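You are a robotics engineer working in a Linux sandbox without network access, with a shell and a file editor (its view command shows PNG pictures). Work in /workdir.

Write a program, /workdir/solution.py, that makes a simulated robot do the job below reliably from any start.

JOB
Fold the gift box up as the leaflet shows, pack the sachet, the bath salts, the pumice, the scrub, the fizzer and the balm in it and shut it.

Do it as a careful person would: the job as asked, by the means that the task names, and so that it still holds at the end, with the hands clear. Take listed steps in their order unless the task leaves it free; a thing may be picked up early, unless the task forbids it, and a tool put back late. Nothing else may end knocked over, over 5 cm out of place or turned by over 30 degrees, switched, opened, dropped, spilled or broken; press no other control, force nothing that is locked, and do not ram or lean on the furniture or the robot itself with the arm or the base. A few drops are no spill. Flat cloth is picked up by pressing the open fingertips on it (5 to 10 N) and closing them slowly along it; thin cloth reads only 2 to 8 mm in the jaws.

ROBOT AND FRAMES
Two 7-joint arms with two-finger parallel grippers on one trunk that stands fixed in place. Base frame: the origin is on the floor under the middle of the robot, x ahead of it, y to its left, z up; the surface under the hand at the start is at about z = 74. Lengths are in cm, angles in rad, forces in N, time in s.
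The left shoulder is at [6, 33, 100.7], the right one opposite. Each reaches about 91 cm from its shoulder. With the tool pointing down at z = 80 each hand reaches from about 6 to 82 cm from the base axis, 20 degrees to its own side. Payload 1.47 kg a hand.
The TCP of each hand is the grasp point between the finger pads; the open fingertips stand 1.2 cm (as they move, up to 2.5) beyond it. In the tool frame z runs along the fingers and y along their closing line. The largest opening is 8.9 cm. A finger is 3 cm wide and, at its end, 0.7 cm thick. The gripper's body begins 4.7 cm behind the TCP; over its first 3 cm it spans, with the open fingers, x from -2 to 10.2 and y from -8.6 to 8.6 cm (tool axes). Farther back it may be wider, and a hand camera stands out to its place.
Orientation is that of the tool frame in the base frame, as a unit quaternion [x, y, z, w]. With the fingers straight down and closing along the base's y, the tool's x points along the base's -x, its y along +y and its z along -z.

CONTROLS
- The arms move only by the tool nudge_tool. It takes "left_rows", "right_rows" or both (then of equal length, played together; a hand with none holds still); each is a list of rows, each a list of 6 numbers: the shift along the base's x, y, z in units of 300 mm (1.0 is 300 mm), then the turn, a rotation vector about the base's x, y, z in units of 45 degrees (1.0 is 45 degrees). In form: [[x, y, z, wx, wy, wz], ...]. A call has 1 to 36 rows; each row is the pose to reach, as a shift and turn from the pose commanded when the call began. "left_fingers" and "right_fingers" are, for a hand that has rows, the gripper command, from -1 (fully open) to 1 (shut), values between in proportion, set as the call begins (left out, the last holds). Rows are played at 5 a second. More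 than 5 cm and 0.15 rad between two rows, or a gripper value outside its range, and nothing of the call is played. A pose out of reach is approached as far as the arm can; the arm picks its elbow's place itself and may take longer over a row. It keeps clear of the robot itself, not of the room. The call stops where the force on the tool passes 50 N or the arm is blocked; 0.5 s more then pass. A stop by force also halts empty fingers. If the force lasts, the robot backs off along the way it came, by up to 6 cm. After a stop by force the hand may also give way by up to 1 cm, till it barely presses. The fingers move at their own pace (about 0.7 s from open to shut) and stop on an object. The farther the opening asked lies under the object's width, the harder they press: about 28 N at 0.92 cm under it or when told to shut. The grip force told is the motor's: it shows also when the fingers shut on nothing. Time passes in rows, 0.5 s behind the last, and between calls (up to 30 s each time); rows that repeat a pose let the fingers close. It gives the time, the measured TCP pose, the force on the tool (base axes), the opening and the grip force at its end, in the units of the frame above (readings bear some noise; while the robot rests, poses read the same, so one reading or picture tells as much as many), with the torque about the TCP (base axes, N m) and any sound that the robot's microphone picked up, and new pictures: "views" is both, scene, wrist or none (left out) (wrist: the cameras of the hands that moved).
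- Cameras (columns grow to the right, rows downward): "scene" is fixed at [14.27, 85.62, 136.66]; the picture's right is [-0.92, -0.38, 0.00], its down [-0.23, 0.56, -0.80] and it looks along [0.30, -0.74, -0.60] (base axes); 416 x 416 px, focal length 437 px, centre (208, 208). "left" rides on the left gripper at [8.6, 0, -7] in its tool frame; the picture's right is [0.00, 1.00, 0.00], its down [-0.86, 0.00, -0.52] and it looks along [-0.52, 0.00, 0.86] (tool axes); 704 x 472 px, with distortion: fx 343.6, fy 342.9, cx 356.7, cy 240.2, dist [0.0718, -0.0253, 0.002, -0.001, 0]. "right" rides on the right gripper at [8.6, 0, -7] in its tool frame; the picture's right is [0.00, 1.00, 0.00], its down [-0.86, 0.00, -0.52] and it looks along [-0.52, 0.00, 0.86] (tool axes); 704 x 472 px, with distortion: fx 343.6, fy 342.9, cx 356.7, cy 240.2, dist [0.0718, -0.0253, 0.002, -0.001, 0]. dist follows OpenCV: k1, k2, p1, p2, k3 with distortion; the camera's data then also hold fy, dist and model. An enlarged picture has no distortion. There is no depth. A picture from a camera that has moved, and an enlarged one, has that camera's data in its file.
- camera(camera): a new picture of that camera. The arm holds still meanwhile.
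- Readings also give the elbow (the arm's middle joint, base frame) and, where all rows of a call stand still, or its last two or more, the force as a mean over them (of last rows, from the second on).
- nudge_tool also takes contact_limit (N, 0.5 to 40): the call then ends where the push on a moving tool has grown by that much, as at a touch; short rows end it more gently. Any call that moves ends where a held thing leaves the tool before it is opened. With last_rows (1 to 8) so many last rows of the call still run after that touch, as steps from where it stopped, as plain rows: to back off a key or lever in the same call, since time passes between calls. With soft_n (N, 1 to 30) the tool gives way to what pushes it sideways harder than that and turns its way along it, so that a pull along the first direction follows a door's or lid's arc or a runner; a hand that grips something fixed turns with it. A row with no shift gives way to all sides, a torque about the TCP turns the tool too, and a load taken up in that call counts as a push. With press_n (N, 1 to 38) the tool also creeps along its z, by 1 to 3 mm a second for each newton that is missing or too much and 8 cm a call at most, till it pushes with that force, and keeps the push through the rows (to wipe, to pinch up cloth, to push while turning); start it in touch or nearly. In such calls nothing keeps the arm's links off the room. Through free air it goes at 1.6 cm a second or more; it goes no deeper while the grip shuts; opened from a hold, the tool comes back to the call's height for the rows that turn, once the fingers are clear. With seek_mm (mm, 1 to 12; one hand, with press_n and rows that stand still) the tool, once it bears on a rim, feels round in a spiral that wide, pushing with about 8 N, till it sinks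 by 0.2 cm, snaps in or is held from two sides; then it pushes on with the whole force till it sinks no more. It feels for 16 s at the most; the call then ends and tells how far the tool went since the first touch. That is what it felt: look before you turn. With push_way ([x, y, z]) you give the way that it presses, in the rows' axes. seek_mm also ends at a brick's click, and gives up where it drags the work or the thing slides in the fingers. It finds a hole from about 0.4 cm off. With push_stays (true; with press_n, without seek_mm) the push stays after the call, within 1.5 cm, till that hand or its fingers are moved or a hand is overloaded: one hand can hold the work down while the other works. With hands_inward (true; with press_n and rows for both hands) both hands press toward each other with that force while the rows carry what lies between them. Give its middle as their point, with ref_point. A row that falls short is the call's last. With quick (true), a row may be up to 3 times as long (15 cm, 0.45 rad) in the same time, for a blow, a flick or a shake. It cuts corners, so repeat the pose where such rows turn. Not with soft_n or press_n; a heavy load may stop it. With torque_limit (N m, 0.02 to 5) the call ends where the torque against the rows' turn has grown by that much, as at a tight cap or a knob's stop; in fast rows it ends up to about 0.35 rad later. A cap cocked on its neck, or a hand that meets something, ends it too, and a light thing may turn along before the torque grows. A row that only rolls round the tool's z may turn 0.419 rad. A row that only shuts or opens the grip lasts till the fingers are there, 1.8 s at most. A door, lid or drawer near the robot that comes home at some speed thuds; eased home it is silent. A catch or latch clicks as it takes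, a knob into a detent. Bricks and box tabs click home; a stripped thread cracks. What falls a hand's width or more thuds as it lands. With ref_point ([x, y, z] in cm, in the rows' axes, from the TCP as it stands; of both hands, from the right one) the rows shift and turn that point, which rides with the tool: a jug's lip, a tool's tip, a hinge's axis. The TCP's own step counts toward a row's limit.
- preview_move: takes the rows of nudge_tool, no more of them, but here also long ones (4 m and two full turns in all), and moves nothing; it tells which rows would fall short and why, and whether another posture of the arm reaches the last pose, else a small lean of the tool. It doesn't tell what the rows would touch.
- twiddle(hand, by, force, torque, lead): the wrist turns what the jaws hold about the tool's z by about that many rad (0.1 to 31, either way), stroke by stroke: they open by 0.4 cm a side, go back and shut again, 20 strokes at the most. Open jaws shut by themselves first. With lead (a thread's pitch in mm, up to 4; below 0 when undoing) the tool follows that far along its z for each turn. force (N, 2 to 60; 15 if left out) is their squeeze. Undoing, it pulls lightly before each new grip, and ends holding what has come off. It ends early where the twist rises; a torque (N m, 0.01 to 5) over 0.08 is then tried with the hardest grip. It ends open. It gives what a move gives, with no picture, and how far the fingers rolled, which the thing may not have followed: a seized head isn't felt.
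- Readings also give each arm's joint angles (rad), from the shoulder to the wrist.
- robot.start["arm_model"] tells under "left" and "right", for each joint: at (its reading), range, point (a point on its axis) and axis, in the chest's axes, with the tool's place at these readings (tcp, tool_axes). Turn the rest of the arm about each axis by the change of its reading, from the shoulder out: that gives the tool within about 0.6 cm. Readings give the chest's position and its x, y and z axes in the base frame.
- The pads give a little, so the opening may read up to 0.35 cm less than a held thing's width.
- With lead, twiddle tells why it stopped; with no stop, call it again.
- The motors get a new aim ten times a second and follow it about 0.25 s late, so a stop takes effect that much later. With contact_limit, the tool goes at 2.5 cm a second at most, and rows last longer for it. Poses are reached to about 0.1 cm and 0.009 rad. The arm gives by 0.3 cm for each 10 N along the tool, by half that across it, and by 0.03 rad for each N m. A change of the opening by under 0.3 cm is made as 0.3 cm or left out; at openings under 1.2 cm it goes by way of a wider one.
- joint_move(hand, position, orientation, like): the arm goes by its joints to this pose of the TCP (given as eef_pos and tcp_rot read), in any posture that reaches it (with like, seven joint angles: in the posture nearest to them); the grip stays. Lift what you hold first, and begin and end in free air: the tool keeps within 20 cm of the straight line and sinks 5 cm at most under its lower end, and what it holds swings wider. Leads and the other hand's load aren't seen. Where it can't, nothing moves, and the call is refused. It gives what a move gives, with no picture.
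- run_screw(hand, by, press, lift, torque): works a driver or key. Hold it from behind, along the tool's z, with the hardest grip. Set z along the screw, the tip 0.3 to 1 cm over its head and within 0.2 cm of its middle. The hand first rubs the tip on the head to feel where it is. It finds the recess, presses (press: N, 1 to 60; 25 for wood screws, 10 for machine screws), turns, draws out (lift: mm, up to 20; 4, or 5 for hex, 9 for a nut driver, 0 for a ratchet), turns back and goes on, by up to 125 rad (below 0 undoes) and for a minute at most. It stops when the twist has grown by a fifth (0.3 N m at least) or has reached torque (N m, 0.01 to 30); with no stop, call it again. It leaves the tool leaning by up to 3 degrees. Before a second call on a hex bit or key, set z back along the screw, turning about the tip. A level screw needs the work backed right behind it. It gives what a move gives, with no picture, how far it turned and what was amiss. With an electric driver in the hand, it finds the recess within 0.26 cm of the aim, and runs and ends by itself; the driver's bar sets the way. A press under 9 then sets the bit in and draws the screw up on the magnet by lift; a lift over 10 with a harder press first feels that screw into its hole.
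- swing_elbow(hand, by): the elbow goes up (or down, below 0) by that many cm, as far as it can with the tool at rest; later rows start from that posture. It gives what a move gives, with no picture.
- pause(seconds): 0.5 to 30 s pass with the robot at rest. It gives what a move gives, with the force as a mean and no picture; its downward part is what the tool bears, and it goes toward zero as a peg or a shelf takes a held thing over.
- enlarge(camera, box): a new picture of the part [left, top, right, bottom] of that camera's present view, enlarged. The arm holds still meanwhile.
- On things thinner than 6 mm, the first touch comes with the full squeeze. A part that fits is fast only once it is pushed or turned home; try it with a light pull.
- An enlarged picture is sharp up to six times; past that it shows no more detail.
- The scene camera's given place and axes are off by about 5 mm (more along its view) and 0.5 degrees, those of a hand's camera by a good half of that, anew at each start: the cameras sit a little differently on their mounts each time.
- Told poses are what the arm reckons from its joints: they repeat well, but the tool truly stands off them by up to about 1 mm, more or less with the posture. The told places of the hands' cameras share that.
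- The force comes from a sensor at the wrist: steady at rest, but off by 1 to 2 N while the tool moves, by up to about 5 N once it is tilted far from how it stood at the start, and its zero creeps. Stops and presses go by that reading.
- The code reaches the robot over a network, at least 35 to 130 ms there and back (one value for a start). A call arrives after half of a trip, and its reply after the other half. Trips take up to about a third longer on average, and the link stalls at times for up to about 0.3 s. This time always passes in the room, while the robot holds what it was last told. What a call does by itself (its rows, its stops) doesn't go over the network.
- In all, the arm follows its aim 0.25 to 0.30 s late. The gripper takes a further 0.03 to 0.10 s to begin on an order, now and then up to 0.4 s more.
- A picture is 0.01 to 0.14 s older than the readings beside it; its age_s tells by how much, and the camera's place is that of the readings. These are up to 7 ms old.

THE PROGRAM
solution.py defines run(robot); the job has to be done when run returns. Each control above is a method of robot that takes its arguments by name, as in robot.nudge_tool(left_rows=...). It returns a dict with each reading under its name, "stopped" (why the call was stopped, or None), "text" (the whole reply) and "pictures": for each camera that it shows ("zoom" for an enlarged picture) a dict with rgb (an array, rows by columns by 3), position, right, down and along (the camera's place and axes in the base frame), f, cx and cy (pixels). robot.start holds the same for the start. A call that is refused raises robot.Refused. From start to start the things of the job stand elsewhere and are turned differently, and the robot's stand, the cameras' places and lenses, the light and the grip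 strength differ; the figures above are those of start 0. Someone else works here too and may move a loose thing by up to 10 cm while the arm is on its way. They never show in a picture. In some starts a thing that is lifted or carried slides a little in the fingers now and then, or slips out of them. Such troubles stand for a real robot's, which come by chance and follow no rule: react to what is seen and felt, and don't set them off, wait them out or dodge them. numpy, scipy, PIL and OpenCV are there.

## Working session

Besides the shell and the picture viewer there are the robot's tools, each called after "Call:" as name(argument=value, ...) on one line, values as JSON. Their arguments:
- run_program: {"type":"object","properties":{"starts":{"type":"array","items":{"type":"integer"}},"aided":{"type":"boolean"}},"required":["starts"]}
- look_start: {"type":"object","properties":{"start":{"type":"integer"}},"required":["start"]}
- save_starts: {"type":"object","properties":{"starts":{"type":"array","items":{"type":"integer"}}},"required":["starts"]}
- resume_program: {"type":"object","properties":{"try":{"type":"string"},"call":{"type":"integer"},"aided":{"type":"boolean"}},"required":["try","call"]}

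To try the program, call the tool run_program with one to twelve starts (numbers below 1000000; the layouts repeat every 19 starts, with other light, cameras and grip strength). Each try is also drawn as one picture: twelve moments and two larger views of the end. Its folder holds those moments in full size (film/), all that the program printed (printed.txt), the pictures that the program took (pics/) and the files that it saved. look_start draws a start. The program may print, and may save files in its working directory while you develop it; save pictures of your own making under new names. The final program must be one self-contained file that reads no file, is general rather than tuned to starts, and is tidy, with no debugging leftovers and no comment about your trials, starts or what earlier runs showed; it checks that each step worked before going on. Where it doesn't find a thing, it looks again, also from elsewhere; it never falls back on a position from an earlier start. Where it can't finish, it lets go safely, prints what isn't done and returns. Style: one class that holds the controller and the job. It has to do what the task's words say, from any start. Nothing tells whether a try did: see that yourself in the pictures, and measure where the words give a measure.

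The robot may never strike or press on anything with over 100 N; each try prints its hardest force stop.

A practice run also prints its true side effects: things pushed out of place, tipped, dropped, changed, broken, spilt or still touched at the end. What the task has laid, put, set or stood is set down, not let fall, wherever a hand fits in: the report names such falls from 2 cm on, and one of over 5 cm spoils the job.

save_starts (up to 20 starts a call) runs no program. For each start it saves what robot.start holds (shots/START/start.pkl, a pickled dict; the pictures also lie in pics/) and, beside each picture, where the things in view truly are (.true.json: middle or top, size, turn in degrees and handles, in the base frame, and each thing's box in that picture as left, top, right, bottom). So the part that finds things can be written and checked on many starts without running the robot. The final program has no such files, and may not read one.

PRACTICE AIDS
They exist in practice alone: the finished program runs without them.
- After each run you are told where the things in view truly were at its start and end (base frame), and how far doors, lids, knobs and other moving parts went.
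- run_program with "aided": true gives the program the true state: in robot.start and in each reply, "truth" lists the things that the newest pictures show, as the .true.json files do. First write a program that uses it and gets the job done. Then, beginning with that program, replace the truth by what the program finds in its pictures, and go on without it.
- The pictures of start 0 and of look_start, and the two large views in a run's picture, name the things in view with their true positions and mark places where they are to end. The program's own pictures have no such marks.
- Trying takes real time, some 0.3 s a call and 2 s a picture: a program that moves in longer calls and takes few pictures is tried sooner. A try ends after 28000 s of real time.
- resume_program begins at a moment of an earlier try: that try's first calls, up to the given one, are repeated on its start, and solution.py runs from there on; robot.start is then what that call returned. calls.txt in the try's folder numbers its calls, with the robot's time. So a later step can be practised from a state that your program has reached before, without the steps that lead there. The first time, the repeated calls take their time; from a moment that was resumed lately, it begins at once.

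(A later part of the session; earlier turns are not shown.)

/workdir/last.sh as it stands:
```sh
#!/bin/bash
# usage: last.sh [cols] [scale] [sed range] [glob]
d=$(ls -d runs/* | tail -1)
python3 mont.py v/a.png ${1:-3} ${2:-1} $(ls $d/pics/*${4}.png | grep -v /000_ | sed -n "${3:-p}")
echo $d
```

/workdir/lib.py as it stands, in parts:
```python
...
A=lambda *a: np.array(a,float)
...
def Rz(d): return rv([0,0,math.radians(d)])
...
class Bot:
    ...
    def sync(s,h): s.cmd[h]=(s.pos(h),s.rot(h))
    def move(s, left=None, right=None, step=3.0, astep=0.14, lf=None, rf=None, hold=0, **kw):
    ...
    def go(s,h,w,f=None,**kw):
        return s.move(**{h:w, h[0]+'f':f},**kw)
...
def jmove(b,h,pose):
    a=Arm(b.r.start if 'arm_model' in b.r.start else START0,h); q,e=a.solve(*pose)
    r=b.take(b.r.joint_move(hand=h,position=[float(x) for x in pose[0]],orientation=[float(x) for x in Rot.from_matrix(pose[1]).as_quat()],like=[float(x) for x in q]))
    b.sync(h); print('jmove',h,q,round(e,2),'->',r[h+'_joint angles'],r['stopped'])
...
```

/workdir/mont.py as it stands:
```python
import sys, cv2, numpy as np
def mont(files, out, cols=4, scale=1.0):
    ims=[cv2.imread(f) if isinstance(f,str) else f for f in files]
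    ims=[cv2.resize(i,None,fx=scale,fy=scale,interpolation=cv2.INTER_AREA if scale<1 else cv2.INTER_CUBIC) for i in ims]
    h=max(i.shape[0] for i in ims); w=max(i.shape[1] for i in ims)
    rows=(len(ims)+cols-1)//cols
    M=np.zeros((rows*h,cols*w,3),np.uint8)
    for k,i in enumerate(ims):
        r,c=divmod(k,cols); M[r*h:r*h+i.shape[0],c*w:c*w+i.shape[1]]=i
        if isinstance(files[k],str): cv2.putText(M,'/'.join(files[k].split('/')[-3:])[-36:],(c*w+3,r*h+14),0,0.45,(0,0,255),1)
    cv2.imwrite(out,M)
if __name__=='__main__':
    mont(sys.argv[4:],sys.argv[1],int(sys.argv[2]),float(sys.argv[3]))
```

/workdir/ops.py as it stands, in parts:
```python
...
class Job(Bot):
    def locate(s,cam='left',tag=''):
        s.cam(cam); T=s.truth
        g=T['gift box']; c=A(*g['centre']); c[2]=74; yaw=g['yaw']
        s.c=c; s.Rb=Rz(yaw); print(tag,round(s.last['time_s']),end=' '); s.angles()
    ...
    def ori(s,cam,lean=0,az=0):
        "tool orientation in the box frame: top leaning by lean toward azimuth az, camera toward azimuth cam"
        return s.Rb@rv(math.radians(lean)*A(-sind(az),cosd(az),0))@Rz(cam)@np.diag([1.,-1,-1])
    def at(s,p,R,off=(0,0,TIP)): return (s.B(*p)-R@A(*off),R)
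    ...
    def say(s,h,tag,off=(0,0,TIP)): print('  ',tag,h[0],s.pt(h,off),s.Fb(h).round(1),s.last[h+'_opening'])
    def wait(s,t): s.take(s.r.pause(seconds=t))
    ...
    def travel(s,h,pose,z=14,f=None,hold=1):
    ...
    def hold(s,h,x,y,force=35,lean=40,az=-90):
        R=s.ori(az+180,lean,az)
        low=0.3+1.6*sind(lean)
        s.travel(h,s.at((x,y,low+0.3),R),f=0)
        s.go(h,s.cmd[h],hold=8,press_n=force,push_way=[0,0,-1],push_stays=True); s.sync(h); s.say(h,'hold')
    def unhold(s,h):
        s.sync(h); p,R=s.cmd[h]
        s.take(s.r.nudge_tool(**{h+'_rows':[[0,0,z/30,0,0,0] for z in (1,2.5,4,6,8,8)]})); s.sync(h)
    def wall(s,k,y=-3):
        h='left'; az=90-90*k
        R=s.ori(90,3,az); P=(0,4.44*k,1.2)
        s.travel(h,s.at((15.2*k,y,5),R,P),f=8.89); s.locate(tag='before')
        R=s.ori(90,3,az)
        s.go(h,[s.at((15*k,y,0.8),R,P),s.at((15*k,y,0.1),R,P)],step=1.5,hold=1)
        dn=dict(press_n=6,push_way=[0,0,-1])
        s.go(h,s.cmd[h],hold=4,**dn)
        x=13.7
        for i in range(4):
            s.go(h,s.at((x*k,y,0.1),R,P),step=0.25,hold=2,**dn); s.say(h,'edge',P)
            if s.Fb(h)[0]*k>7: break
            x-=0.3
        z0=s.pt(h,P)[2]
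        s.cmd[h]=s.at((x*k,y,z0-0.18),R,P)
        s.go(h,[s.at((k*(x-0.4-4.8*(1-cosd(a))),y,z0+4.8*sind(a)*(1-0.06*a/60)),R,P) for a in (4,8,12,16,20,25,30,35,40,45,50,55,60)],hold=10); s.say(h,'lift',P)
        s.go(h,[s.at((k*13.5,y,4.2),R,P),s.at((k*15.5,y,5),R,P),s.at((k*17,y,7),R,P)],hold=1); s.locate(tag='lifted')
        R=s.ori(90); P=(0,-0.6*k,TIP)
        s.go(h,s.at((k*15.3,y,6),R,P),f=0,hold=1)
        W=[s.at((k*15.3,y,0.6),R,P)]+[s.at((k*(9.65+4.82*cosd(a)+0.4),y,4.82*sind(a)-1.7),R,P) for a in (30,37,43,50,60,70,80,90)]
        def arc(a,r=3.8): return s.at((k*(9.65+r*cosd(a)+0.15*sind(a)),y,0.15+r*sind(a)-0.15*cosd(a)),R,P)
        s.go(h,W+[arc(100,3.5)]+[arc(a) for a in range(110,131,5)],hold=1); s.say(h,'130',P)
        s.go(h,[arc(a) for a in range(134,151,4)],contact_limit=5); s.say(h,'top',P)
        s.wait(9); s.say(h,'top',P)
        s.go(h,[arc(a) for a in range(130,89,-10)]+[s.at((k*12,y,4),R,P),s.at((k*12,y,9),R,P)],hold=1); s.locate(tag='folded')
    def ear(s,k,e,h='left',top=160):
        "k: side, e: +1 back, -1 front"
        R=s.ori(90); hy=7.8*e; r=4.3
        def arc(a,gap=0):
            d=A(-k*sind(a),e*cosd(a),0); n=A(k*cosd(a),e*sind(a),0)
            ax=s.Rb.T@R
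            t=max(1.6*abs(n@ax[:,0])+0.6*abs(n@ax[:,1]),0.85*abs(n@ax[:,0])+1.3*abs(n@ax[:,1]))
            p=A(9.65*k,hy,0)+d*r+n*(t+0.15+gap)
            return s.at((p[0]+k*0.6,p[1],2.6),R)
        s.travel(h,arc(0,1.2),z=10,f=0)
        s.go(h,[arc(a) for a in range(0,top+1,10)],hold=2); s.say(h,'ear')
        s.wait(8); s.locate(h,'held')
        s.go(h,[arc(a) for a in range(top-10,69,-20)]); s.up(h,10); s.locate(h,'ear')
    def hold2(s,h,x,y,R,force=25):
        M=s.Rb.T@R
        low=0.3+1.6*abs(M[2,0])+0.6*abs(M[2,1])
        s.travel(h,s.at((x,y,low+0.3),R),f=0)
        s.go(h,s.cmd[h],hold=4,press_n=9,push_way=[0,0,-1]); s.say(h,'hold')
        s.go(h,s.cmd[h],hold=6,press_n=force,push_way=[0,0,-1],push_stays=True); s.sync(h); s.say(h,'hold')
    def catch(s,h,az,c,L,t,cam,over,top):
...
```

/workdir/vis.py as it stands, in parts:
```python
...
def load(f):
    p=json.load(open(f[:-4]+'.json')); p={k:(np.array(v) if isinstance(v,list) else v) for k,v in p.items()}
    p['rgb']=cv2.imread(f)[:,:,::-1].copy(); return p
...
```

View /workdir/v/a.png

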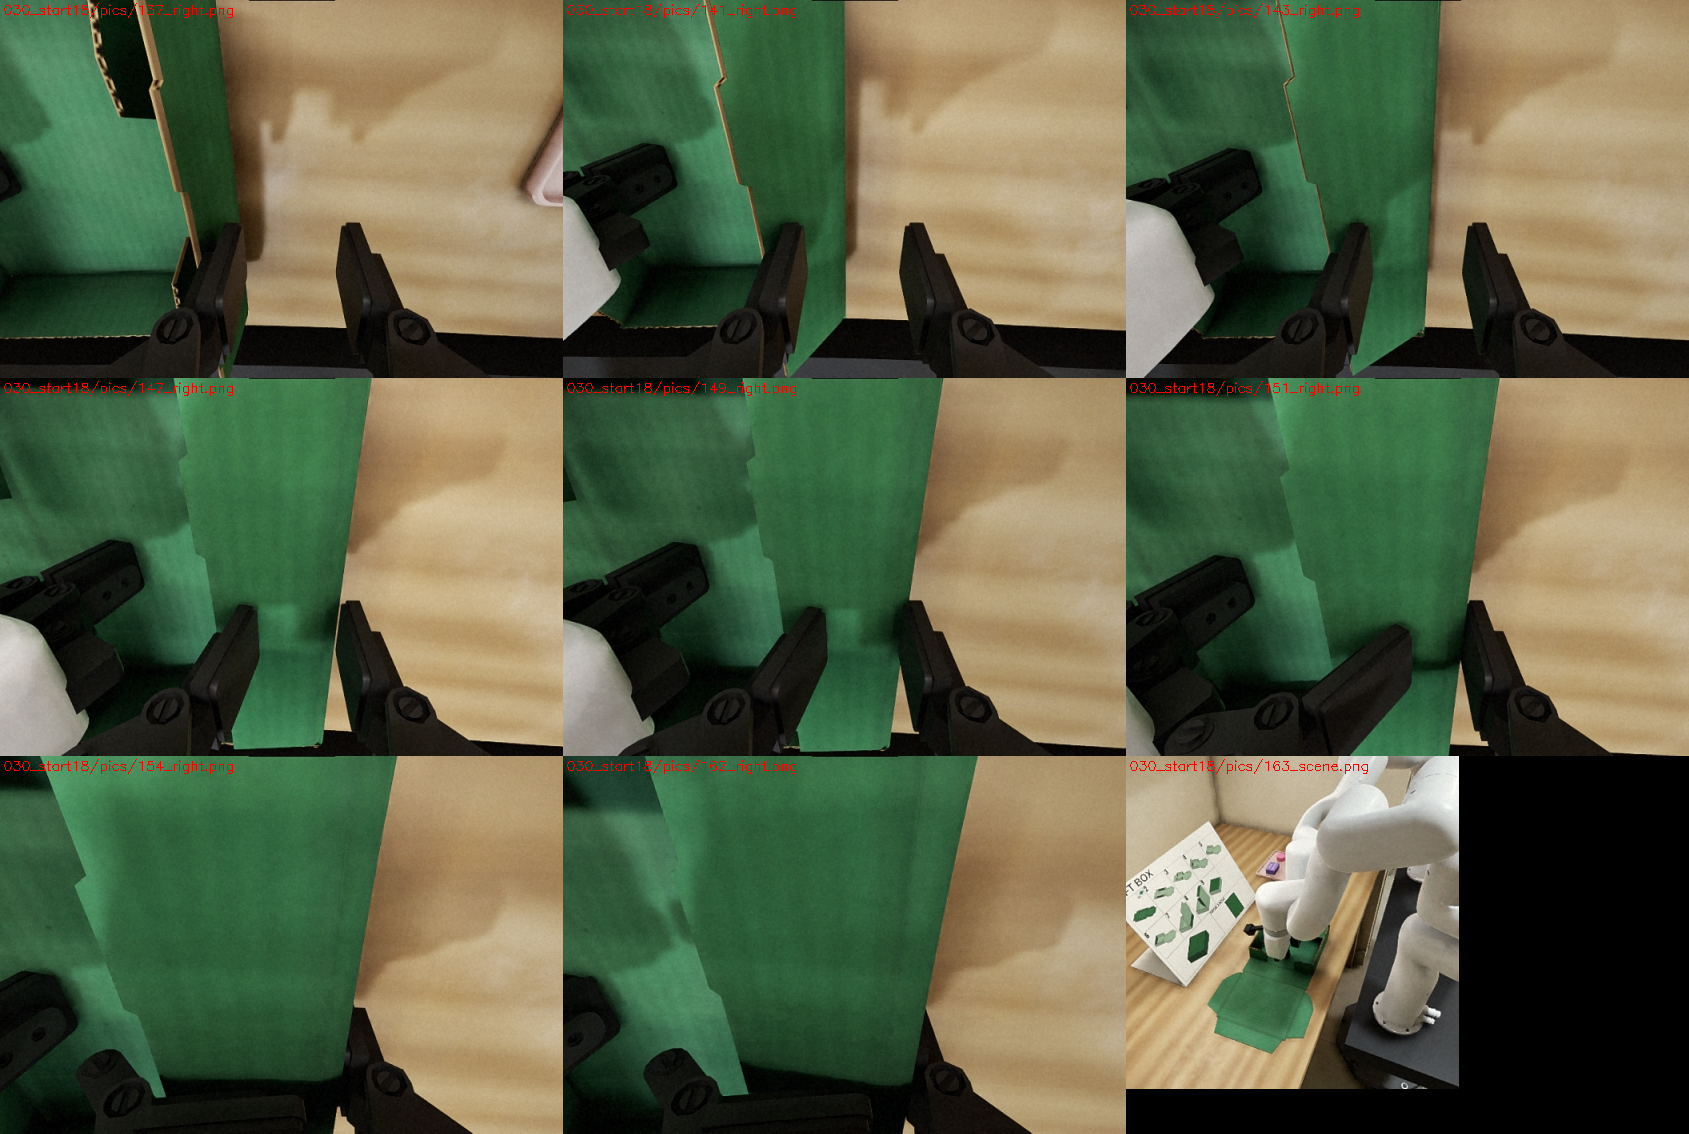

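```bash
cd /workdir && ls runs; for r in 017 018 019 020 021; do echo == $r; cat runs/${r}_*/printed.txt | cut -c1-150 | tail -32; done
```

```text
002_start8
003_start2
004_start11
005_start11
006_start18
007_start18
008_start18
009_start18
010_start18
011_start18
012_start18
013_start0
013_start1
013_start14
013_start16
013_start5
013_start8
014_start18
015_start18
016_start18
017_start18
018_start18
019_start18
020_start18
021_start18
022_start18
023_start18
024_start18
025_start18
026_start18
027_start18
028_start18
029_start18
030_start18
== 017
  ANG ls:50 [42.9, 22.8, 74.1] 5.0 0
  ANG ls:74 [43.0, 22.8, 74.1] 5.0 0
90 | l [-9.   -0.17  1.25] e0.62 F[-0.  -0.   0.2] o0.28 | r [ 3.83 -8.34 13.9 ] e2.94 F[ 1.8  0.  -0.2] o0.0
[0.02, -0.07, -0.01]
  ANG bw:0 fw:0 ls:87 [43.6, 23.0, 74.3] 5.0 1
65 | l [-9.49 -0.22  1.21] e0.89 F[0.2 0.4 0.9] o0.28 | r [ 3.81 -8.32 13.91] e2.93 F[ 2.2  0.  -0.1] o0.0
[-0.03, 0.04, -0.05]
  ANG fw:0 ls:50 rfe:0 [43.9, 23.1, 74.1] 6.0 0
105 | l [-8.57 -0.29  1.51] e0.97 F[-1.   0.1  4.1] o0.31 | r [ 3.81 -8.33 13.91] e2.93 F[ 2.  -0.1 -0.2] o0.0
[-0.26, -0.04, -0.02]
  ANG fw:0 ls:108 rfe:0 [43.6, 22.8, 74.2] 5.0 0
80 | l [-8.89 -0.21  1.57] e1.18 F[0.3 0.7 7.8] o0.28 | r [ 3.81 -8.33 13.88] e2.96 F[ 2.2  0.1 -0.4] o0.0
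[-0.07, -0.05, -0.04]
  ANG ls:57 rfe:0 [44.3, 23.1, 74.2] 6.0 0
115 | l [-8.28 -0.3   1.67] e1.06 F[-2.  -0.   9.2] o0.31 | r [ 3.81 -8.33 13.89] e2.95 F[ 2.2 -0.1 -0.1] o0.0
[-0.18, 0.12, -0.05]
  ANG ls:119 rfe:0 [43.4, 22.8, 74.1] 5.0 0
90 | l [-8.78 -0.32  1.89] e1.19 F[-3.   1.2 13. ] o0.28 | r [ 3.8  -8.33 13.89] e2.95 F[ 2.3 -0.2 -0.1] o0.0
[0.01, 0.15, -0.04]
  ANG ls:63 rfe:0 [44.2, 23.0, 74.2] 6.0 0
125 | l [-7.88 -0.3   1.67] e1.26 F[ 1.  -0.6 11. ] o0.31 | r [ 3.83 -8.35 13.89] e2.95 F[ 2.2 -0.1  0. ] o0.0
[-0.13, 0.17, -0.2]
  ANG ls:129 rfe:0 [43.4, 22.9, 74.1] 5.0 0
100 | l [-8.63 -0.31  2.06] e1.20 F[-4.7  1.9 17.3] o0.31 | r [ 3.8  -8.34 13.89] e2.95 F[ 2.1 -0.1 -0.3] o0.0
[-0.05, 0.41, -0.21]
  ANG ls:74 rfe:0 [44.0, 23.0, 74.2] 5.0 0
135 | l [-7.82 -0.25  1.45] e1.11 F[-0.3  0.5  9.4] o0.31 | r [ 3.82 -8.34 13.89] e2.95 F[ 1.8 -0.3 -0.4] o0.0
[-0.06, 0.07, -0.09]
  ANG lbe:-5 lfe:-4 ls:138 rfe:0 [43.3, 22.9, 74.1] 5.0 0
110 | l [-8.43 -0.26  1.93] e1.12 F[-3.6  0.7 15.1] o0.31 | r [ 3.8  -8.34 13.89] e2.95 F[ 1.9 -0.2 -0.5] o0.0
[-0.1, 0.45, -0.07]
  ANG lbe:-1 lfe:-1 ls:84 rfe:0 [43.9, 23.1, 74.2] 6.0 0
== 018
  ANG ls:27 [42.9, 22.8, 74.1] 5.0 0
100 [-9.09 -0.19  7.31] [-0.1 -0.3 -0.5] 31.6
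120 [-7.8  -0.21  7.03] [-0.2 -0.1 -0.3] 33.9
  ANG ls:27 [42.9, 22.8, 74.1] 5.0 0
  ANG ls:27 [42.9, 22.8, 74.1] 5.0 0
120 [-7.81 -0.2   7.14] [ 0.  -0.  -0.4] 41.3
  ANG ls:27 [42.9, 22.8, 74.1] 5.0 0
wait [-7.81 -0.2   7.14] [ 0.1 -0.  -0.5] 62.0
  ANG ls:27 [42.9, 22.8, 74.1] 5.0 0
140 [-6.74 -0.23  6.35] [ 0.  -0.2 -0.5] 70.1
  ANG ls:27 [42.9, 22.8, 74.1] 5.0 0
  ANG ls:27 [42.9, 22.8, 74.1] 5.0 0
155 [-6.16 -0.21  5.54] [ 0.  -0.4 -0.4] 79.4
  ANG ls:27 [42.9, 22.8, 74.1] 5.0 0
  ANG ls:27 [42.9, 22.8, 74.1] 5.0 0
165 [-5.89 -0.15  4.88] [ 0.  -0.3 -0.6] 89.3
  ANG ls:27 [42.9, 22.8, 74.1] 5.0 0
  ANG ls:27 [42.9, 22.8, 74.1] 5.0 0
175 [-5.79 -0.23  4.2 ] [ 0.1 -0.3 -0.9] 99.8
  ANG ls:27 [42.9, 22.9, 74.1] 5.0 0
  ANG ls:27 [42.9, 22.9, 74.1] 5.0 0
175 [-5.8  -0.22  4.2 ] [-0.  -0.3 -0.9] 110.4
  ANG ls:27 [42.9, 22.9, 74.1] 5.0 0
wait [-5.8  -0.22  4.2 ] [-0.1 -0.2 -0.9] 131.1
  ANG ls:27 [42.9, 22.9, 74.1] 5.0 0
  ANG ls:27 [42.9, 22.9, 74.1] 5.0 0
  ANG ls:26 [42.9, 22.9, 74.1] 5.0 0
  ANG ls:26 [42.9, 22.9, 74.1] 5.0 0
== 019
right_opening: 0.0
right_gripper_force: 22.8
right_joint angles: [0.717, 0.778, 0.14, 1.663, 1.187, 0.454, -1.909]
right_elbow: [23.8, -16.52, 117.9]
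left joints allow a turn about the tool's z of: [5.934, -1.222]
chest position: [-0.06, -0.04, 100.71]
chest axes: [[1.0, 0.0, 0.0006], [0.0, 1.0, 0.0003], [-0.0006, -0.0003, 1.0]]
100 [-9.47  0.09  3.51] [-3.9 -0.6 -1.5] 30.5
120 [-8.09  0.06  3.45] [-3.6 -0.3  0.2] 32.8
  ANG fw:0 ls:116 [43.3, 22.9, 74.1] 4.0 0
  ANG fw:0 ls:60 [43.3, 22.9, 74.1] 4.0 0
120 [-8.02 -0.01  3.58] [-2.6 -0.3  1. ] 38.6
  ANG fw:0 ls:116 [43.3, 22.9, 74.1] 4.0 0
wait [-8.03  0.01  3.58] [-1.8  0.2  1.2] 59.3
  ANG fw:0 ls:68 [43.3, 22.9, 74.1] 4.0 0
140 [-6.93 -0.02  2.83] [-1.3 -1.1  2.6] 65.8
  ANG fw:0 ls:133 [43.3, 22.9, 74.1] 4.0 0
  ANG fw:0 ls:74 [43.3, 22.9, 74.1] 4.0 0
155 [-6.36 -0.06  2.28] [-6.5  0.2 10.8] 73.4
  ANG lbe:-18 lfe:-18 ls:143 [43.3, 22.9, 74.1] 4.0 0
  ANG lbe:-5 lfe:-5 ls:80 [43.3, 22.9, 74.1] 4.0 0
165 [-6.1  -0.04  1.84] [-9.1  1.4 18.5] 81.7
  ANG lbe:-42 lfe:-42 ls:150 [43.3, 22.9, 74.1] 4.0 0
  ANG lbe:-22 lfe:-22 ls:85 [43.3, 22.9, 74.1] 4.0 0
175 [-5.88 -0.03  1.31] [-7.2  2.7 19. ] 90.5
  ANG lbe:-76 lfe:-76 ls:160 [43.3, 22.9, 74.1] 4.0 0
  ANG lbe:-37 lfe:-37 ls:90 [43.3, 22.9, 74.1] 4.0 0
175 [-5.92 -0.03  1.29] [-7.6  2.4 18.4] 99.6
  ANG lbe:-77 lfe:-77 ls:160 [43.3, 22.9, 74.1] 4.0 0
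wait [-5.89 -0.04  1.29] [-7.2  2.4 18.1] 120.2
  ANG lbe:-44 lfe:-44 ls:96 [43.3, 22.9, 74.1] 4.0 0
  ANG lbe:-44 lfe:-44 ls:96 [43.3, 22.9, 74.1] 4.0 0
== 020
SHORT left 0.67 0.03 [0.435, -0.527, 0.106, 3.065, 0.021, 0.532, 2.178]
  ANG ls:27 [42.9, 22.8, 74.1] 5.0 0
100 [-9.45  0.07  3.42] [-4.1 -0.3 -1.7] 30.6
140 [-6.99  0.06  2.68] [-2.6  1.5  1.8] 33.6
  ANG ls:69 [43.3, 22.9, 74.1] 4.0 0
140 [-6.87 -0.01  2.78] [-1.2 -0.3  2.7] 40.5
  ANG ls:78 [43.3, 22.9, 74.1] 4.0 0
140 [-6.86  0.03  2.77] [-1.3 -0.5  1.9] 53.1
  ANG ls:79 [43.3, 22.9, 74.1] 4.0 0
140 [-6.85  0.01  2.78] [-0.8  0.1  2.4] 70.6
  ANG ls:79 [43.3, 22.9, 74.1] 4.0 0
140 [-6.87  0.03  2.75] [-1.2 -0.6  2.1] 108.2
  ANG ls:79 [43.3, 23.0, 74.1] 4.0 0
140 [-6.87 -0.01  2.72] [-0.7  0.5  2.1] 176.4
  ANG ls:79 [43.3, 23.0, 74.1] 4.0 0
  ANG ls:79 [43.3, 23.0, 74.1] 4.0 0
  ANG ls:79 [43.3, 23.0, 74.1] 4.0 0
  ANG ls:79 [43.3, 23.0, 74.1] 4.0 0
== 021
lifted 28   ANG ls:30 [42.9, 22.7, 74.1] 5.0 0
   130 l [-7.31 -3.    3.43] [-2.5 -1.1  2.8] 0.0
STOP stopped in row 5 (left hand): the force on the tool changed by as much
   top l [-6.7  -3.    2.98] [-3.2  0.9  3. ] 0.0
   top l [-6.72 -2.99  3.  ] [-2.2  0.7  2.7] 0.0
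folded 47   ANG lbe:-1 lfe:-1 ls:79 [43.0, 22.7, 74.1] 5.0 0
STOP stopped in row 9 (right hand): the force on the tool passed its limit 
   hold r [-1.37 -3.13  1.24] [-0.5 -3.4  9.3] 0.0
   drag r [-4.92 -3.18  1.23] [ 5.8 -0.6  9.3] 0.0
drag 54   ANG fw:0 lbe:-1 lfe:-1 ls:79 rfe:0 [39.7, 22.2, 74.1] 3.0 0
   hold r [-3.2  -2.96  1.23] [-2.1 -9.5 30.3] 0.0
STOP stopped in row 4 (left hand): the force on the tool passed its limit a
before 60   ANG lbe:-1 lfe:-1 ls:79 rfe:0 rs:0 [41.1, 22.1, 74.1] 3.0 0
STOP stopped in row 4 (left hand): the force on the tool passed its limit a
STOP stopped in row 33 (left hand): the force on the tool passed its limit 
   edge l [ 3.44 -4.51 12.66] [-1.3 -0.7  0.7] 5.43
STOP stopped in row 36 (left hand): the force on the tool passed its limit 
   edge l [ 7.13 -4.78 12.2 ] [0.3 0.4 0.2] 4.12
STOP stopped in row 16 (left hand): the force on the tool passed its limit 
   edge l [10.83 -5.09 11.65] [ 0.1 -0.1  0.2] 3.44
   edge l [12.02 -4.01 10.88] [-20.4 -13.    9.3] 2.91
   lift l [ 9.96 -2.9  14.69] [ 0.3  0.1 -0.4] 3.25
STOP stopped in row 5 (left hand): the force on the tool passed its limit a
lifted 108   ANG fw:0 lbe:-1 lfe:-1 ls:79 rfe:0 rs:0 [47.3, 18.8, 74.1] 5.0 0
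STOP stopped in row 5 (left hand): the force on the tool passed its limit a
STOP stopped in row 4 (left hand): the force on the tool passed its limit a
   130 l [11.36 -3.66  4.72] [-0.2  0.6 -0.2] 0.0
STOP stopped in row 1 (left hand): the force on the tool changed by as much
   top l [11.08 -3.73  4.88] [-0.1  0.6  1.4] 0.0
   top l [11.11 -3.76  4.81] [0.1 0.3 2.6] 0.0
folded 124   ANG fw:0 lbe:-1 lfe:-1 ls:79 rbe:0 rfe:0 rs:0 [49.8, 15.5, 74.1] 6.0 0
 124   ANG fw:0 lbe:-1 lfe:-1 ls:79 rbe:0 rfe:0 rs:0 [49.8, 15.5, 74.1] 6.0 0
```

```bash
cd /workdir && cat runs/022_start18/solution.py | tail -22; cat runs/022_start18/printed.txt | cut -c1-130; tail -12 runs/021_start18/solution.py; tail -12 runs/024_start18/solution.py; sed -n 1,25p runs/021_start18/calls.txt | cut -c1-110
```

```text
def run(robot):
    s=Job(robot); s.locate('left')
    s.travel('left',s.at((-8,18,16),s.ori(90)))
    p,R=s.cmd['right']
    s.go('right',(p,R),hold=5,press_n=10,push_way=[0,0,-1]); s.sync('right'); p,R=s.cmd['right']
    s.go('right',(p+s.Rb@A(-4,0,0),R),step=0.5,hold=1,press_n=10,push_way=[0,0,-1]); s.say('right','drag'); s.unhold('right'); s.locate(tag='drag')
    s.travel('left',s.at((11,16,14),s.ori(90)))
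    s.hold('right',-4,-3)
    s.wall(1)
    s.unhold('right')
    s.travel('left',s.at((11,16,14),s.ori(90)))
    s.hold('right',0,-6,force=15)
    s.ear(1,1); s.ear(-1,1)
    s.unhold('right')
    s.hold('right',5,-17,force=15,lean=50)
    s.ear(-1,-1)
    s.travel('left',s.at((-5,5,14),s.ori(90)))
    s.unhold('right')
    s.hold('right',-5,-17,force=15,lean=50)
    s.ear(1,-1)
    s.unhold('right')
    s.locate('scene')
 47   ANG lbe:-1 lfe:-1 ls:79 [43.0, 22.7, 74.1] 5.0 0
   drag r [ 0.79 -3.52  1.27] [ 6.6 -0.6 10.3] 0.0
drag 56   ANG lbe:-1 lfe:-1 ls:79 [39.2, 22.2, 74.2] 2.0 0
   hold r [-3.82 -2.84  1.23] [-3.2 -9.  27. ] 0.0
before 66   ANG lbe:-1 lfe:-1 ls:79 [39.3, 22.4, 74.1] 2.0 0
   edge l [14.4  -3.12  0.02] [9.4 0.4 3.7] 8.93
   lift l [11.76 -3.03  4.26] [9.4 2.6 8.1] 8.93
SHORT left 0.52 0.01 [0.37, 0.281, -0.099, 2.136, 0.063, 0.782, 1.833]
lifted 78   ANG lbe:-1 lfe:-1 ls:79 rs:31 [39.2, 22.5, 74.1] 2.0 0
   130 l [ 7.42 -3.    3.32] [2.2 1.  2.8] 0.0
   top l [ 7.09 -3.03  2.97] [ 3.  -0.   1.9] 0.0
   top l [ 7.04 -3.01  2.95] [3.6 0.  1. ] 0.0
folded 98   ANG lbe:-1 lfe:-1 ls:79 rbe:-1 rfe:-1 rs:77 [39.3, 22.6, 74.1] 2.0 0
   hold r [ 0.11 -5.87  1.25] [-1.1 -3.6 12.6] 0.0
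   ear l [7.08 4.28 2.46] [-0.1  0.3  0. ] 0.0
held 122   ANG lbe:-1 lfe:-1 ls:79 rbe:154 rfe:-1 rs:71 [39.3, 22.6, 74.1] 2.0 0
ear 125   ANG lbe:-1 lfe:-1 ls:79 rbe:91 rfe:-1 rs:71 [39.3, 22.6, 74.1] 2.0 0
   ear l [-7.22  4.29  2.59] [ 0.5  0.3 -0.1] 0.0
held 140   ANG lbe:155 lfe:-1 ls:72 rbe:91 rfe:-1 rs:71 [39.4, 22.6, 74.1] 2.0 0
ear 143   ANG lbe:92 lfe:-1 ls:72 rbe:91 rfe:-1 rs:71 [39.4, 22.6, 74.1] 2.0 0
   hold r [  5.1  -16.87   1.42] [-1.5 -2.6 13.2] 0.0
   ear l [-7.21 -4.34  2.56] [0.3 0.2 0. ] 0.0
held 165   ANG lbe:92 lfe:154 ls:72 rbe:91 rfe:-1 rs:71 [39.4, 22.6, 74.2] 2.0 0
ear 169   ANG lbe:92 lfe:91 ls:72 rbe:91 rfe:-1 rs:71 [39.4, 22.6, 74.2] 2.0 0
   hold r [ -4.99 -16.87   1.4 ] [-1.4 -3.8 13.6] 0.0
   ear l [ 7.24 -4.27  2.65] [-0.3 -0.  -0.4] 0.0
held 194   ANG lbe:92 lfe:91 ls:72 rbe:91 rfe:154 rs:72 [39.4, 22.7, 74.2] 2.0 0
ear 197   ANG lbe:92 lfe:91 ls:72 rbe:91 rfe:91 rs:72 [39.4, 22.7, 74.2] 2.0 0
 198   ANG lbe:92 lfe:91 ls:72 rbe:91 rfe:91 rs:72 [39.4, 22.6, 74.2] 2.0 0
    s=Job(robot); s.locate('scene')
    s.move(lf=8.89,rf=0)
    jmove(s,'left',s.at((-10,0,16),s.ori(90)))
    jmove(s,'right',s.at((4,-6,14),s.ori(90,40,-90)))
    s.hold('right',5,-3)
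    s.wall(-1)
    s.hold('right',-1,-3,force=10)
    p,R=s.cmd['right']
    s.go('right',(p+s.Rb@A(-4,0,0),R),step=0.5,hold=1,press_n=10,push_way=[0,0,-1]); s.sync('right'); s.say('right','drag'); s.locate(tag='drag')
    s.hold('right',-3,-3)
    s.wall(1)
    s.locate('scene')
            s.go(h,W,hold=2); s.say(h,'over',P); s.locate(h)
        for z in (4.3,3.3,2.3,1.3):
            s.go(h,s.at((0,-4.45,z),R,Q),step=0.4,hold=2); s.say(h,'down',Q); s.locate(h)
        for op2 in (3.2,2.2,1.5,0):
            s.go(h,s.at((0,-8.4+max(op2,1.1)/2,1.3),R,(0,0,tipz(op2))),f=op2,hold=3); s.say(h,'pinch'); s.locate(h); print([l for l in s.last['text'].split('\n') if 'ound' in l or 'lick' in l])
def run(robot):
    s=Job(robot); s.locate('left')
    s.travel('right',s.at((0,-22,14),s.ori(0)))
    s.hold2('left',0,4,s.ori(0,15,90))
    s.catch('right',-90,8.15,10.2,0,0,0.5,60)
    s.front()
    s.locate('scene')
1 0.1 s camera
2 1.5 s nudge_tool
3 7.6 s joint_move
4 9.9 s joint_move
5 11.5 s nudge_tool
6 13.9 s nudge_tool
7 16.3 s nudge_tool
8 16.4 s camera
9 18.0 s nudge_tool
10 19.6 s nudge_tool
11 21.9 s nudge_tool
12 27.1 s nudge_tool
13 28.5 s nudge_tool
14 28.6 s camera
15 29.6 s nudge_tool
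16 33.6 s nudge_tool
17 35.2 s nudge_tool
18 44.8 s pause
19 47.2 s nudge_tool
20 47.3 s camera
21 49.6 s nudge_tool
22 52.0 s nudge_tool
23 54.5 s nudge_tool
24 54.5 s camera
25 56.8 s nudge_tool
```

```bash
cd /workdir && python3 - <<'E'
import json,glob,numpy as np
from lib import *
for s in range(19):
    T={}
    for f in glob.glob(f'shots/{s}/pics/*.true.json')+glob.glob(f'runs/013_start{s}/pics/*.true.json'):
        j=json.load(open(f)); j=j if isinstance(j,list) else j.get('things',j)
        for t in j: T[t['name']]=t
    if s==0: print(list(T))
    g=T.get('gift box')
    if not g: print(s,'none',list(T)); continue
    c=A(*g['centre']); R=Rz(g['yaw'])
    o=f"{s} box {c[:2]} {g['yaw']} dR {np.linalg.norm(c[:2]-[6,-33]):.0f} dL {np.linalg.norm(c[:2]-[6,33]):.0f}"
    for k,t in T.items():
        if 'gift' in k or k in('sachet','bath salts','pumice','scrub','fizzer','balm'): continue
        p=A(*t.get('centre',t.get('top')))
        o+=f" | {k} {(R.T@(p-c))[:2].round(0)} y{t.get('yaw',0)-g['yaw']:.0f}"+(f" dR {np.linalg.norm(p[:2]-[6,-33]):.0f} dL {np.linalg.norm(p[:2]-[6,33]):.0f}" if 'tray' in k else '')
    print(o)
E
```

```text
['gift box', 'sachet', 'gift box inside', 'bath salts', 'pumice', 'scrub', 'fizzer', 'balm', 'gift box leaflet', 'gift box right front ear', 'gift box inner wall', 'gift box wall top', 'gift box front wall', 'gift box right side', 'pink toiletry tray', 'gift box left front ear']
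0 box [38.  16.4] 2.0 dR 59 dL 36 | pink toiletry tray [  4. -44.] y-131 dR 38 dL 71
1 box [67.9 23.4] 38.0 dR 84 dL 63 | pink toiletry tray [-23. -30.] y23 dR 65 dL 78
2 box [50.4 15.8] 5.0 dR 66 dL 48
3 box [57.6 26.9] -8.0 dR 79 dL 52
4 box [57.3 16.7] 9.0 dR 71 dL 54 | pink toiletry tray [-13. -37.] y-70 dR 45 dL 70
5 box [44.  20.7] 35.0 dR 66 dL 40 | pink toiletry tray [-16. -38.] y-206 dR 48 dL 70
6 box [59.8 25.8] -4.0 dR 80 dL 54 | pink toiletry tray [ -1. -41.] y84 dR 53 dL 69
7 box [42.4  7.2] -6.0 dR 54 dL 45
8 box [66.1 29.2] -4.0 dR 86 dL 60 | pink toiletry tray [  3. -45.] y172 dR 62 dL 77
9 box [52.3 18.1] 7.0 dR 69 dL 49
10 box [52.  16.9] 32.0 dR 68 dL 49
11 box [38.5 17.1] 4.0 dR 60 dL 36 | pink toiletry tray [  7. -37.] y-99 dR 44 dL 67
12 box [46.7 19.7] 5.0 dR 67 dL 43
13 box [53.7 25.8] -23.0 dR 76 dL 48 | pink toiletry tray [ 23. -37.] y11 dR 57 dL 74
14 box [33.8 13.2] -10.0 dR 54 dL 34 | pink toiletry tray [  6. -42.] y22 dR 27 dL 67
15 box [52.5 15. ] 14.0 dR 67 dL 50 | pink toiletry tray [ -7. -33.] y49 dR 50 dL 70
16 box [58.4 28.8] 4.0 dR 81 dL 53 | pink toiletry tray [  2. -43.] y-2 dR 60 dL 74
17 box [42.9 12.2] 18.0 dR 58 dL 42 | pink toiletry tray [-15. -38.] y-9 dR 34 dL 70
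18 box [42.1 22.1] 5.0 dR 66 dL 38
```

```bash
cd /workdir && python3 - <<'E'
s=open('ops.py').read()
old=s[s.index("        s.go(h,[arc(a) for a in range(134,151,4)],contact_limit=5)"):s.index("    def ear(")]
new='''        s.go(h,[arc(a) for a in (134,138,142,146,150,154,158,160)],hold=2); s.say(h,'top',P)
        s.wait(8); s.say(h,'top',P); s.locate(tag='held')
        s.go(h,[arc(a) for a in range(140,89,-10)]+[s.at((k*12,y,4),R,P),s.at((k*12,y,9),R,P)],hold=1); s.locate(tag='folded')
'''
s=s.replace(old,new)
open('ops.py','w').write(s)
E
cat > e9.py <<'E'
def run(robot):
    s=Job(robot); s.locate('scene')
    s.move(lf=8.89,rf=0)
    jmove(s,'left',s.at((-10,0,16),s.ori(90)))
    jmove(s,'right',s.at((4,-6,14),s.ori(90,40,-90)))
    s.hold('right',5,-3)
    s.wall(-1)
    s.travel('left',s.at((-8,18,16),s.ori(90)))
    p,R=s.cmd['right']
    s.go('right',(p,R),hold=5,press_n=10,push_way=[0,0,-1]); s.sync('right'); p,R=s.cmd['right']
    s.go('right',(p+s.Rb@A(-4,0,0),R),step=0.5,hold=1,press_n=10,push_way=[0,0,-1]); s.say('right','drag'); s.unhold('right'); s.locate(tag='drag')
    s.travel('left',s.at((11,16,14),s.ori(90)))
    s.hold('right',-4,-3)
    s.wall(1)
    s.unhold('right')
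    s.travel('left',s.at((11,16,14),s.ori(90)))
    s.hold('right',0,-6,force=15)
    s.ear(1,1,top=150); s.ear(-1,1,top=150)
    s.unhold('right')
    s.hold('right',5,-17,force=15,lean=50)
    s.ear(-1,-1,top=140)
    s.travel('left',s.at((-5,5,14),s.ori(90)))
    s.unhold('right')
    s.hold('right',-5,-17,force=15,lean=50)
    s.ear(1,-1,top=140)
    s.unhold('right')
    s.locate('scene')
    s.travel('right',s.at((0,-22,14),s.ori(0)))
    s.hold2('left',0,4,s.ori(0,15,90))
    s.catch('right',-90,13.3,5.05,0,0,0.9,60)
E
cat lib.py ops.py e9.py > solution.py
```

```text
(no output)
```

Call:
run_program(starts=[18], aided=true)

```text
start 18: the program ran to its end; ended at 224 s after 98 calls; force stops 0; side effects: gift box is still touched; picture: runs/031_start18/film.png
truly, at the start (base frame, cm): gift box middle [42.1, 22.1, 74.1], turned 5.0 degrees; sachet middle [61.7, -12.1, 75.6], turned -85.0 degrees; gift box inside top [42.1, 22.3, 74.3], turned 5.0 degrees; bath salts middle [44.2, -20.8, 75.7], turned -94.0 degrees; pumice middle [52.9, -12.0, 75.5], turned -89.0 degrees; scrub middle [44.1, -12.2, 75.6], turned -97.0 degrees; fizzer middle [61.8, -20.8, 75.6], turned -89.0 degrees; balm middle [53.0, -20.8, 75.4], turned -79.0 degrees; gift box front wall middle [43.1, 11.6, 74.1], turned to -0.0 degrees (shut 90.0, open 0.0); gift box wall top middle [43.3, 8.9, 74.1], turned to -0.0 degrees (shut 90.0, open 0.0); gift box left side middle [30.1, 21.0, 74.1], turned to 0.0 degrees (shut 90.0, open 0.0); gift box right side middle [54.1, 23.2, 74.1], turned to 0.0 degrees (shut 90.0, open 0.0); gift box inner wall middle [43.6, 6.2, 74.1], turned to 0.0 degrees (shut 90.0, open 0.0); gift box back wall middle [41.1, 32.7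, 74.1], turned to -0.0 degrees (shut 90.0, open 0.0); gift box left front ear middle [31.1, 10.3, 74.1], turned to -0.0 degrees (shut 90.0, open 0.0); gift box right front ear middle [55.1, 12.5, 74.1], turned to -0.0 degrees (shut 90.0, open 0.0)
truly, at the end (base frame, cm): gift box middle [50.6, 24.0, 74.1], turned -26.0 degrees; sachet middle [61.7, -12.1, 75.6], turned -85.0 degrees; gift box inside top [50.7, 24.1, 74.3], turned -26.0 degrees; bath salts middle [44.2, -20.8, 75.7], turned -94.0 degrees; pumice middle [52.9, -12.0, 75.5], turned -89.0 degrees; scrub middle [44.1, -12.2, 75.6], turned -97.0 degrees; fizzer middle [61.8, -20.8, 75.6], turned -89.0 degrees; balm middle [53.0, -20.8, 75.4], turned -79.0 degrees; gift box inner wall middle [43.6, 9.8, 75.3], turned to 12.9 degrees (shut 90.0, open 0.0); gift box back wall middle [55.3, 33.5, 74.2], turned to 0.0 degrees (shut 90.0, open 0.0); gift box left back ear middle [47.7, 34.1, 76.6], turned to 91.1 degrees (shut 90.0, open 0.0); gift box wall top middle [44.7, 12.0, 74.2], turned to 12.2 degrees (shut 90.0, open 0.0); gift box front wall middle [45.9, 14.5, 74.2], turned to -0.0 degrees (shut 90.0, open 0.0); gift box left side middle [41.8, 28.3, 76.6], turned to 87.8 degrees (shut 90.0, open 0.0); gift box right side middle [59.6, 19.6, 76.5], turned to 82.0 degrees (shut 90.0, open 0.0); gift box left front ear middle [38.6, 18.3, 76.6], turned to 29.9 degrees (shut 90.0, open 0.0)
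truly, parts that move: gift box front wall turns from 90 (shut) to 0 (open) degrees: -0 at the start, -1.3 to 2.4 on the way, -0 at the end; gift box wall top turns from 90 (shut) to 0 (open) degrees: -0 at the start, -0.1 to 31.3 on the way, 12.2 at the end; gift box left side turns from 90 (shut) to 0 (open) degrees: 0 at the start, 0 to 150.9 on the way, 87.8 at the end; gift box right side turns from 90 (shut) to 0 (open) degrees: 0 at the start, 0 to 146.1 on the way, 82 at the end; gift box inner wall turns from 90 (shut) to 0 (open) degrees: 0 at the start, 0 to 32.6 on the way, 12.9 at the end; gift box back wall turns from 90 (shut) to 0 (open) degrees: -0 at the start, -0 to 0.2 on the way, 0 at the end; gift box left front ear turns from 90 (shut) to 0 (open) degrees: -0 at the start, -45.7 to 45.7 on the way, 29.9 at the end; gift box right front ear turns from 90 (shut) to 0 (open) degrees: -0 at the start, -27.9 to 144.1 on the way, 85 at the end
  drag r [ 0.65 -3.53  1.27] [ 6.  -0.4  9.9] 0.0
drag 56   ANG lbe:-22 lfe:-22 ls:89 [39.3, 22.3, 74.2] 2.0 0
   hold r [-3.95 -2.78  1.24] [-4.4 -9.1 27.1] 0.0
before 67   ANG lbe:-22 lfe:-22 ls:89 [39.4, 22.5, 74.1] 2.0 0
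   edge l [14.42 -3.04  0.  ] [ 7.3 -0.   4.3] 8.93
   lift l [11.74 -3.03  4.3 ] [8.9 1.8 7.8] 8.93
SHORT left 0.51 0.0 [0.398, 0.283, -0.131, 2.136, 0.068, 0.778, 1.827]
lifted 79   ANG lbe:-22 lfe:-22 ls:89 rs:31 [39.4, 22.5, 74.1] 2.0 0
   130 l [ 7.49 -3.05  3.38] [2.7 0.8 2.9] 0.0
   top l [ 6.62 -3.07  2.41] [ 2.7  1.5 12.7] 0.0
   top l [ 6.52 -3.08  2.24] [ 2.5  2.3 10.9] 0.0
held 96   ANG lbe:-22 lfe:-22 ls:89 rbe:-27 rfe:-27 rs:146 [39.5, 22.6, 74.1] 2.0 0
folded 98   ANG lbe:-22 lfe:-22 ls:89 rbe:-27 rfe:-12 rs:79 [39.5, 22.6, 74.1] 2.0 0
   hold r [ 0.12 -5.87  1.25] [-1.3 -4.5 13.1] 0.0
   ear l [6.66 4.85 2.64] [-0.3  0.5  0.1] 0.0
held 122   ANG fw:0 lbe:-22 lfe:-22 ls:89 rbe:153 rfe:-12 rs:77 [39.2, 22.3, 74.1] 4.0 0
ear 124   ANG fw:0 lbe:-22 lfe:-22 ls:89 rbe:91 rfe:-12 rs:77 [39.2, 22.3, 74.1] 4.0 0
   ear l [-6.6   4.91  2.59] [ 0.6  0.4 -0.1] 0.0
held 139   ANG fw:0 lbe:154 lfe:-22 ls:80 rbe:91 rfe:-12 rs:77 [39.4, 22.4, 74.1] 3.0 0
ear 142   ANG fw:0 lbe:91 lfe:-22 ls:80 rbe:91 rfe:-12 rs:77 [39.4, 22.4, 74.1] 3.0 0
   hold r [  5.15 -16.92   1.43] [-1.8 -3.7 13.3] 0.0
   ear l [-6.21 -5.68  2.66] [-1.5 -1.3 -1.1] 0.0
held 164   ANG fw:-1 lbe:91 lfe:45 ls:92 rbe:91 rfe:-10 rs:86 wt:0 [44.9, 24.3, 74.2] -12.0 0
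ear 166   ANG fw:0 lbe:91 lfe:29 ls:89 rbe:91 rfe:-10 rs:86 [50.2, 23.8, 74.2] -26.0 0
   hold r [ -4.97 -16.85   1.43] [ 1.1 -4.6 12.9] 0.0
   ear l [ 6.14 -5.53  2.59] [ 0.1 -0.3 -0.3] 0.0
held 191   ANG bw:0 fw:0 iw:0 lbe:91 lfe:29 ls:89 rbe:91 rfe:143 rs:82 wt:0 [50.0, 23.6, 74.2] -26.0 0
ear 194   ANG bw:0 fw:0 iw:0 lbe:91 lfe:29 ls:89 rbe:91 rfe:85 rs:82 wt:0 [50.0, 23.6, 74.2] -26.0 0
 196   ANG bw:0 fw:0 iw:0 lbe:91 lfe:29 ls:89 rbe:91 rfe:85 rs:82 wt:0 [50.0, 23.6, 74.2] -26.0 0
SHORT right 0.92 0.27 [2.19, 0.744, -1.531, 2.084, 0.846, 1.033, 0.497]
   hold l [0.01 4.03 0.32] [-2.5 -0.7  7.8] 0.0
   hold l [0.05 4.09 0.28] [-8.4 -3.6 23.4] 0.0
before 210   ANG fw:0 iw:0 lbe:91 lfe:29 ls:89 rbe:91 rfe:85 rs:82 wt:0 [50.2, 23.6, 74.1] -26.0 0
   edge r [  0.19 -18.02   0.06] [-0.  -9.1  4.9] 8.93
   up r [  0.26 -17.63   1.19] [  0.6 -11.1   0.8] 8.93
   lift r [  0.32 -14.98   4.55] [ 0.4 -7.8  7.4] 8.93
lifted 224   ANG iw:12 lbe:91 lfe:29 ls:87 rbe:91 rfe:85 rs:82 wt:12 [50.6, 24.0, 74.1] -26.0 0
```

```bash
cd /workdir && ls runs/031_start18/pics | grep png | tr '\n' ' '; sed -n 55,75p runs/031_start18/calls.txt | tr '\n' ';'; head -12 runs/031_start18/printed.txt | cut -c1-120; ./last.sh 3 0.7 '10,17p'
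```

```text
000_left.png 000_right.png 000_scene.png 001_scene.png 010_left.png 018_left.png 025_left.png 027_left.png 034_left.png 041_left.png 049_left.png 056_left.png 058_left.png 069_left.png 072_left.png 078_left.png 081_left.png 090_left.png 093_left.png 103_left.png 106_left.png 108_scene.png 115_right.png 123_right.png 55 124.4 s camera;56 126.6 s nudge_tool;57 130.9 s nudge_tool;58 139.4 s pause;59 139.5 s camera;60 141.0 s nudge_tool;61 142.0 s nudge_tool;62 142.1 s camera;63 143.9 s nudge_tool;64 146.3 s nudge_tool;65 148.7 s nudge_tool;66 151.1 s nudge_tool;67 155.1 s nudge_tool;68 163.7 s pause;69 163.8 s camera;70 165.4 s nudge_tool;71 166.4 s nudge_tool;72 166.5 s camera;73 168.9 s nudge_tool;74 170.8 s nudge_tool;75 173.4 s nudge_tool; 0   ANG [42.1, 22.1, 74.1] 5.0 0
jmove left [ 0.42 -0.61  0.    2.71 -0.    1.04  2.08] 0.0 -> [0.4, -0.609, 0.019, 2.71, 0.016, 1.038, 2.065] None
jmove right [ 0.75  0.39  0.    1.89  1.    0.65 -1.67] 0.0 -> [0.773, 0.396, -0.031, 1.881, 1.012, 0.663, -1.677] None
   hold r [ 5.33 -2.72  1.25] [-5.4 -7.8 25.6] 0.0
before 16   ANG [42.4, 22.5, 74.1] 5.0 0
   edge l [-14.17  -3.     0.03] [-9.7 -1.2  6.8] 8.93
   lift l [-11.26  -2.77   4.26] [-9.2  4.7  8.4] 8.93
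lifted 29   ANG ls:30 [42.9, 22.7, 74.1] 5.0 0
   130 l [-7.3  -3.01  3.46] [-2.7 -0.7  2.7] 0.0
   top l [-6.11 -3.04  2.25] [-7.3  1.8 14.5] 0.0
   top l [-6.03 -3.02  2.09] [-4.   1.4  9.5] 0.0
held 45   ANG lbe:-45 lfe:-45 ls:150 [43.0, 22.8, 74.1] 5.0 0
runs/031_start18
```

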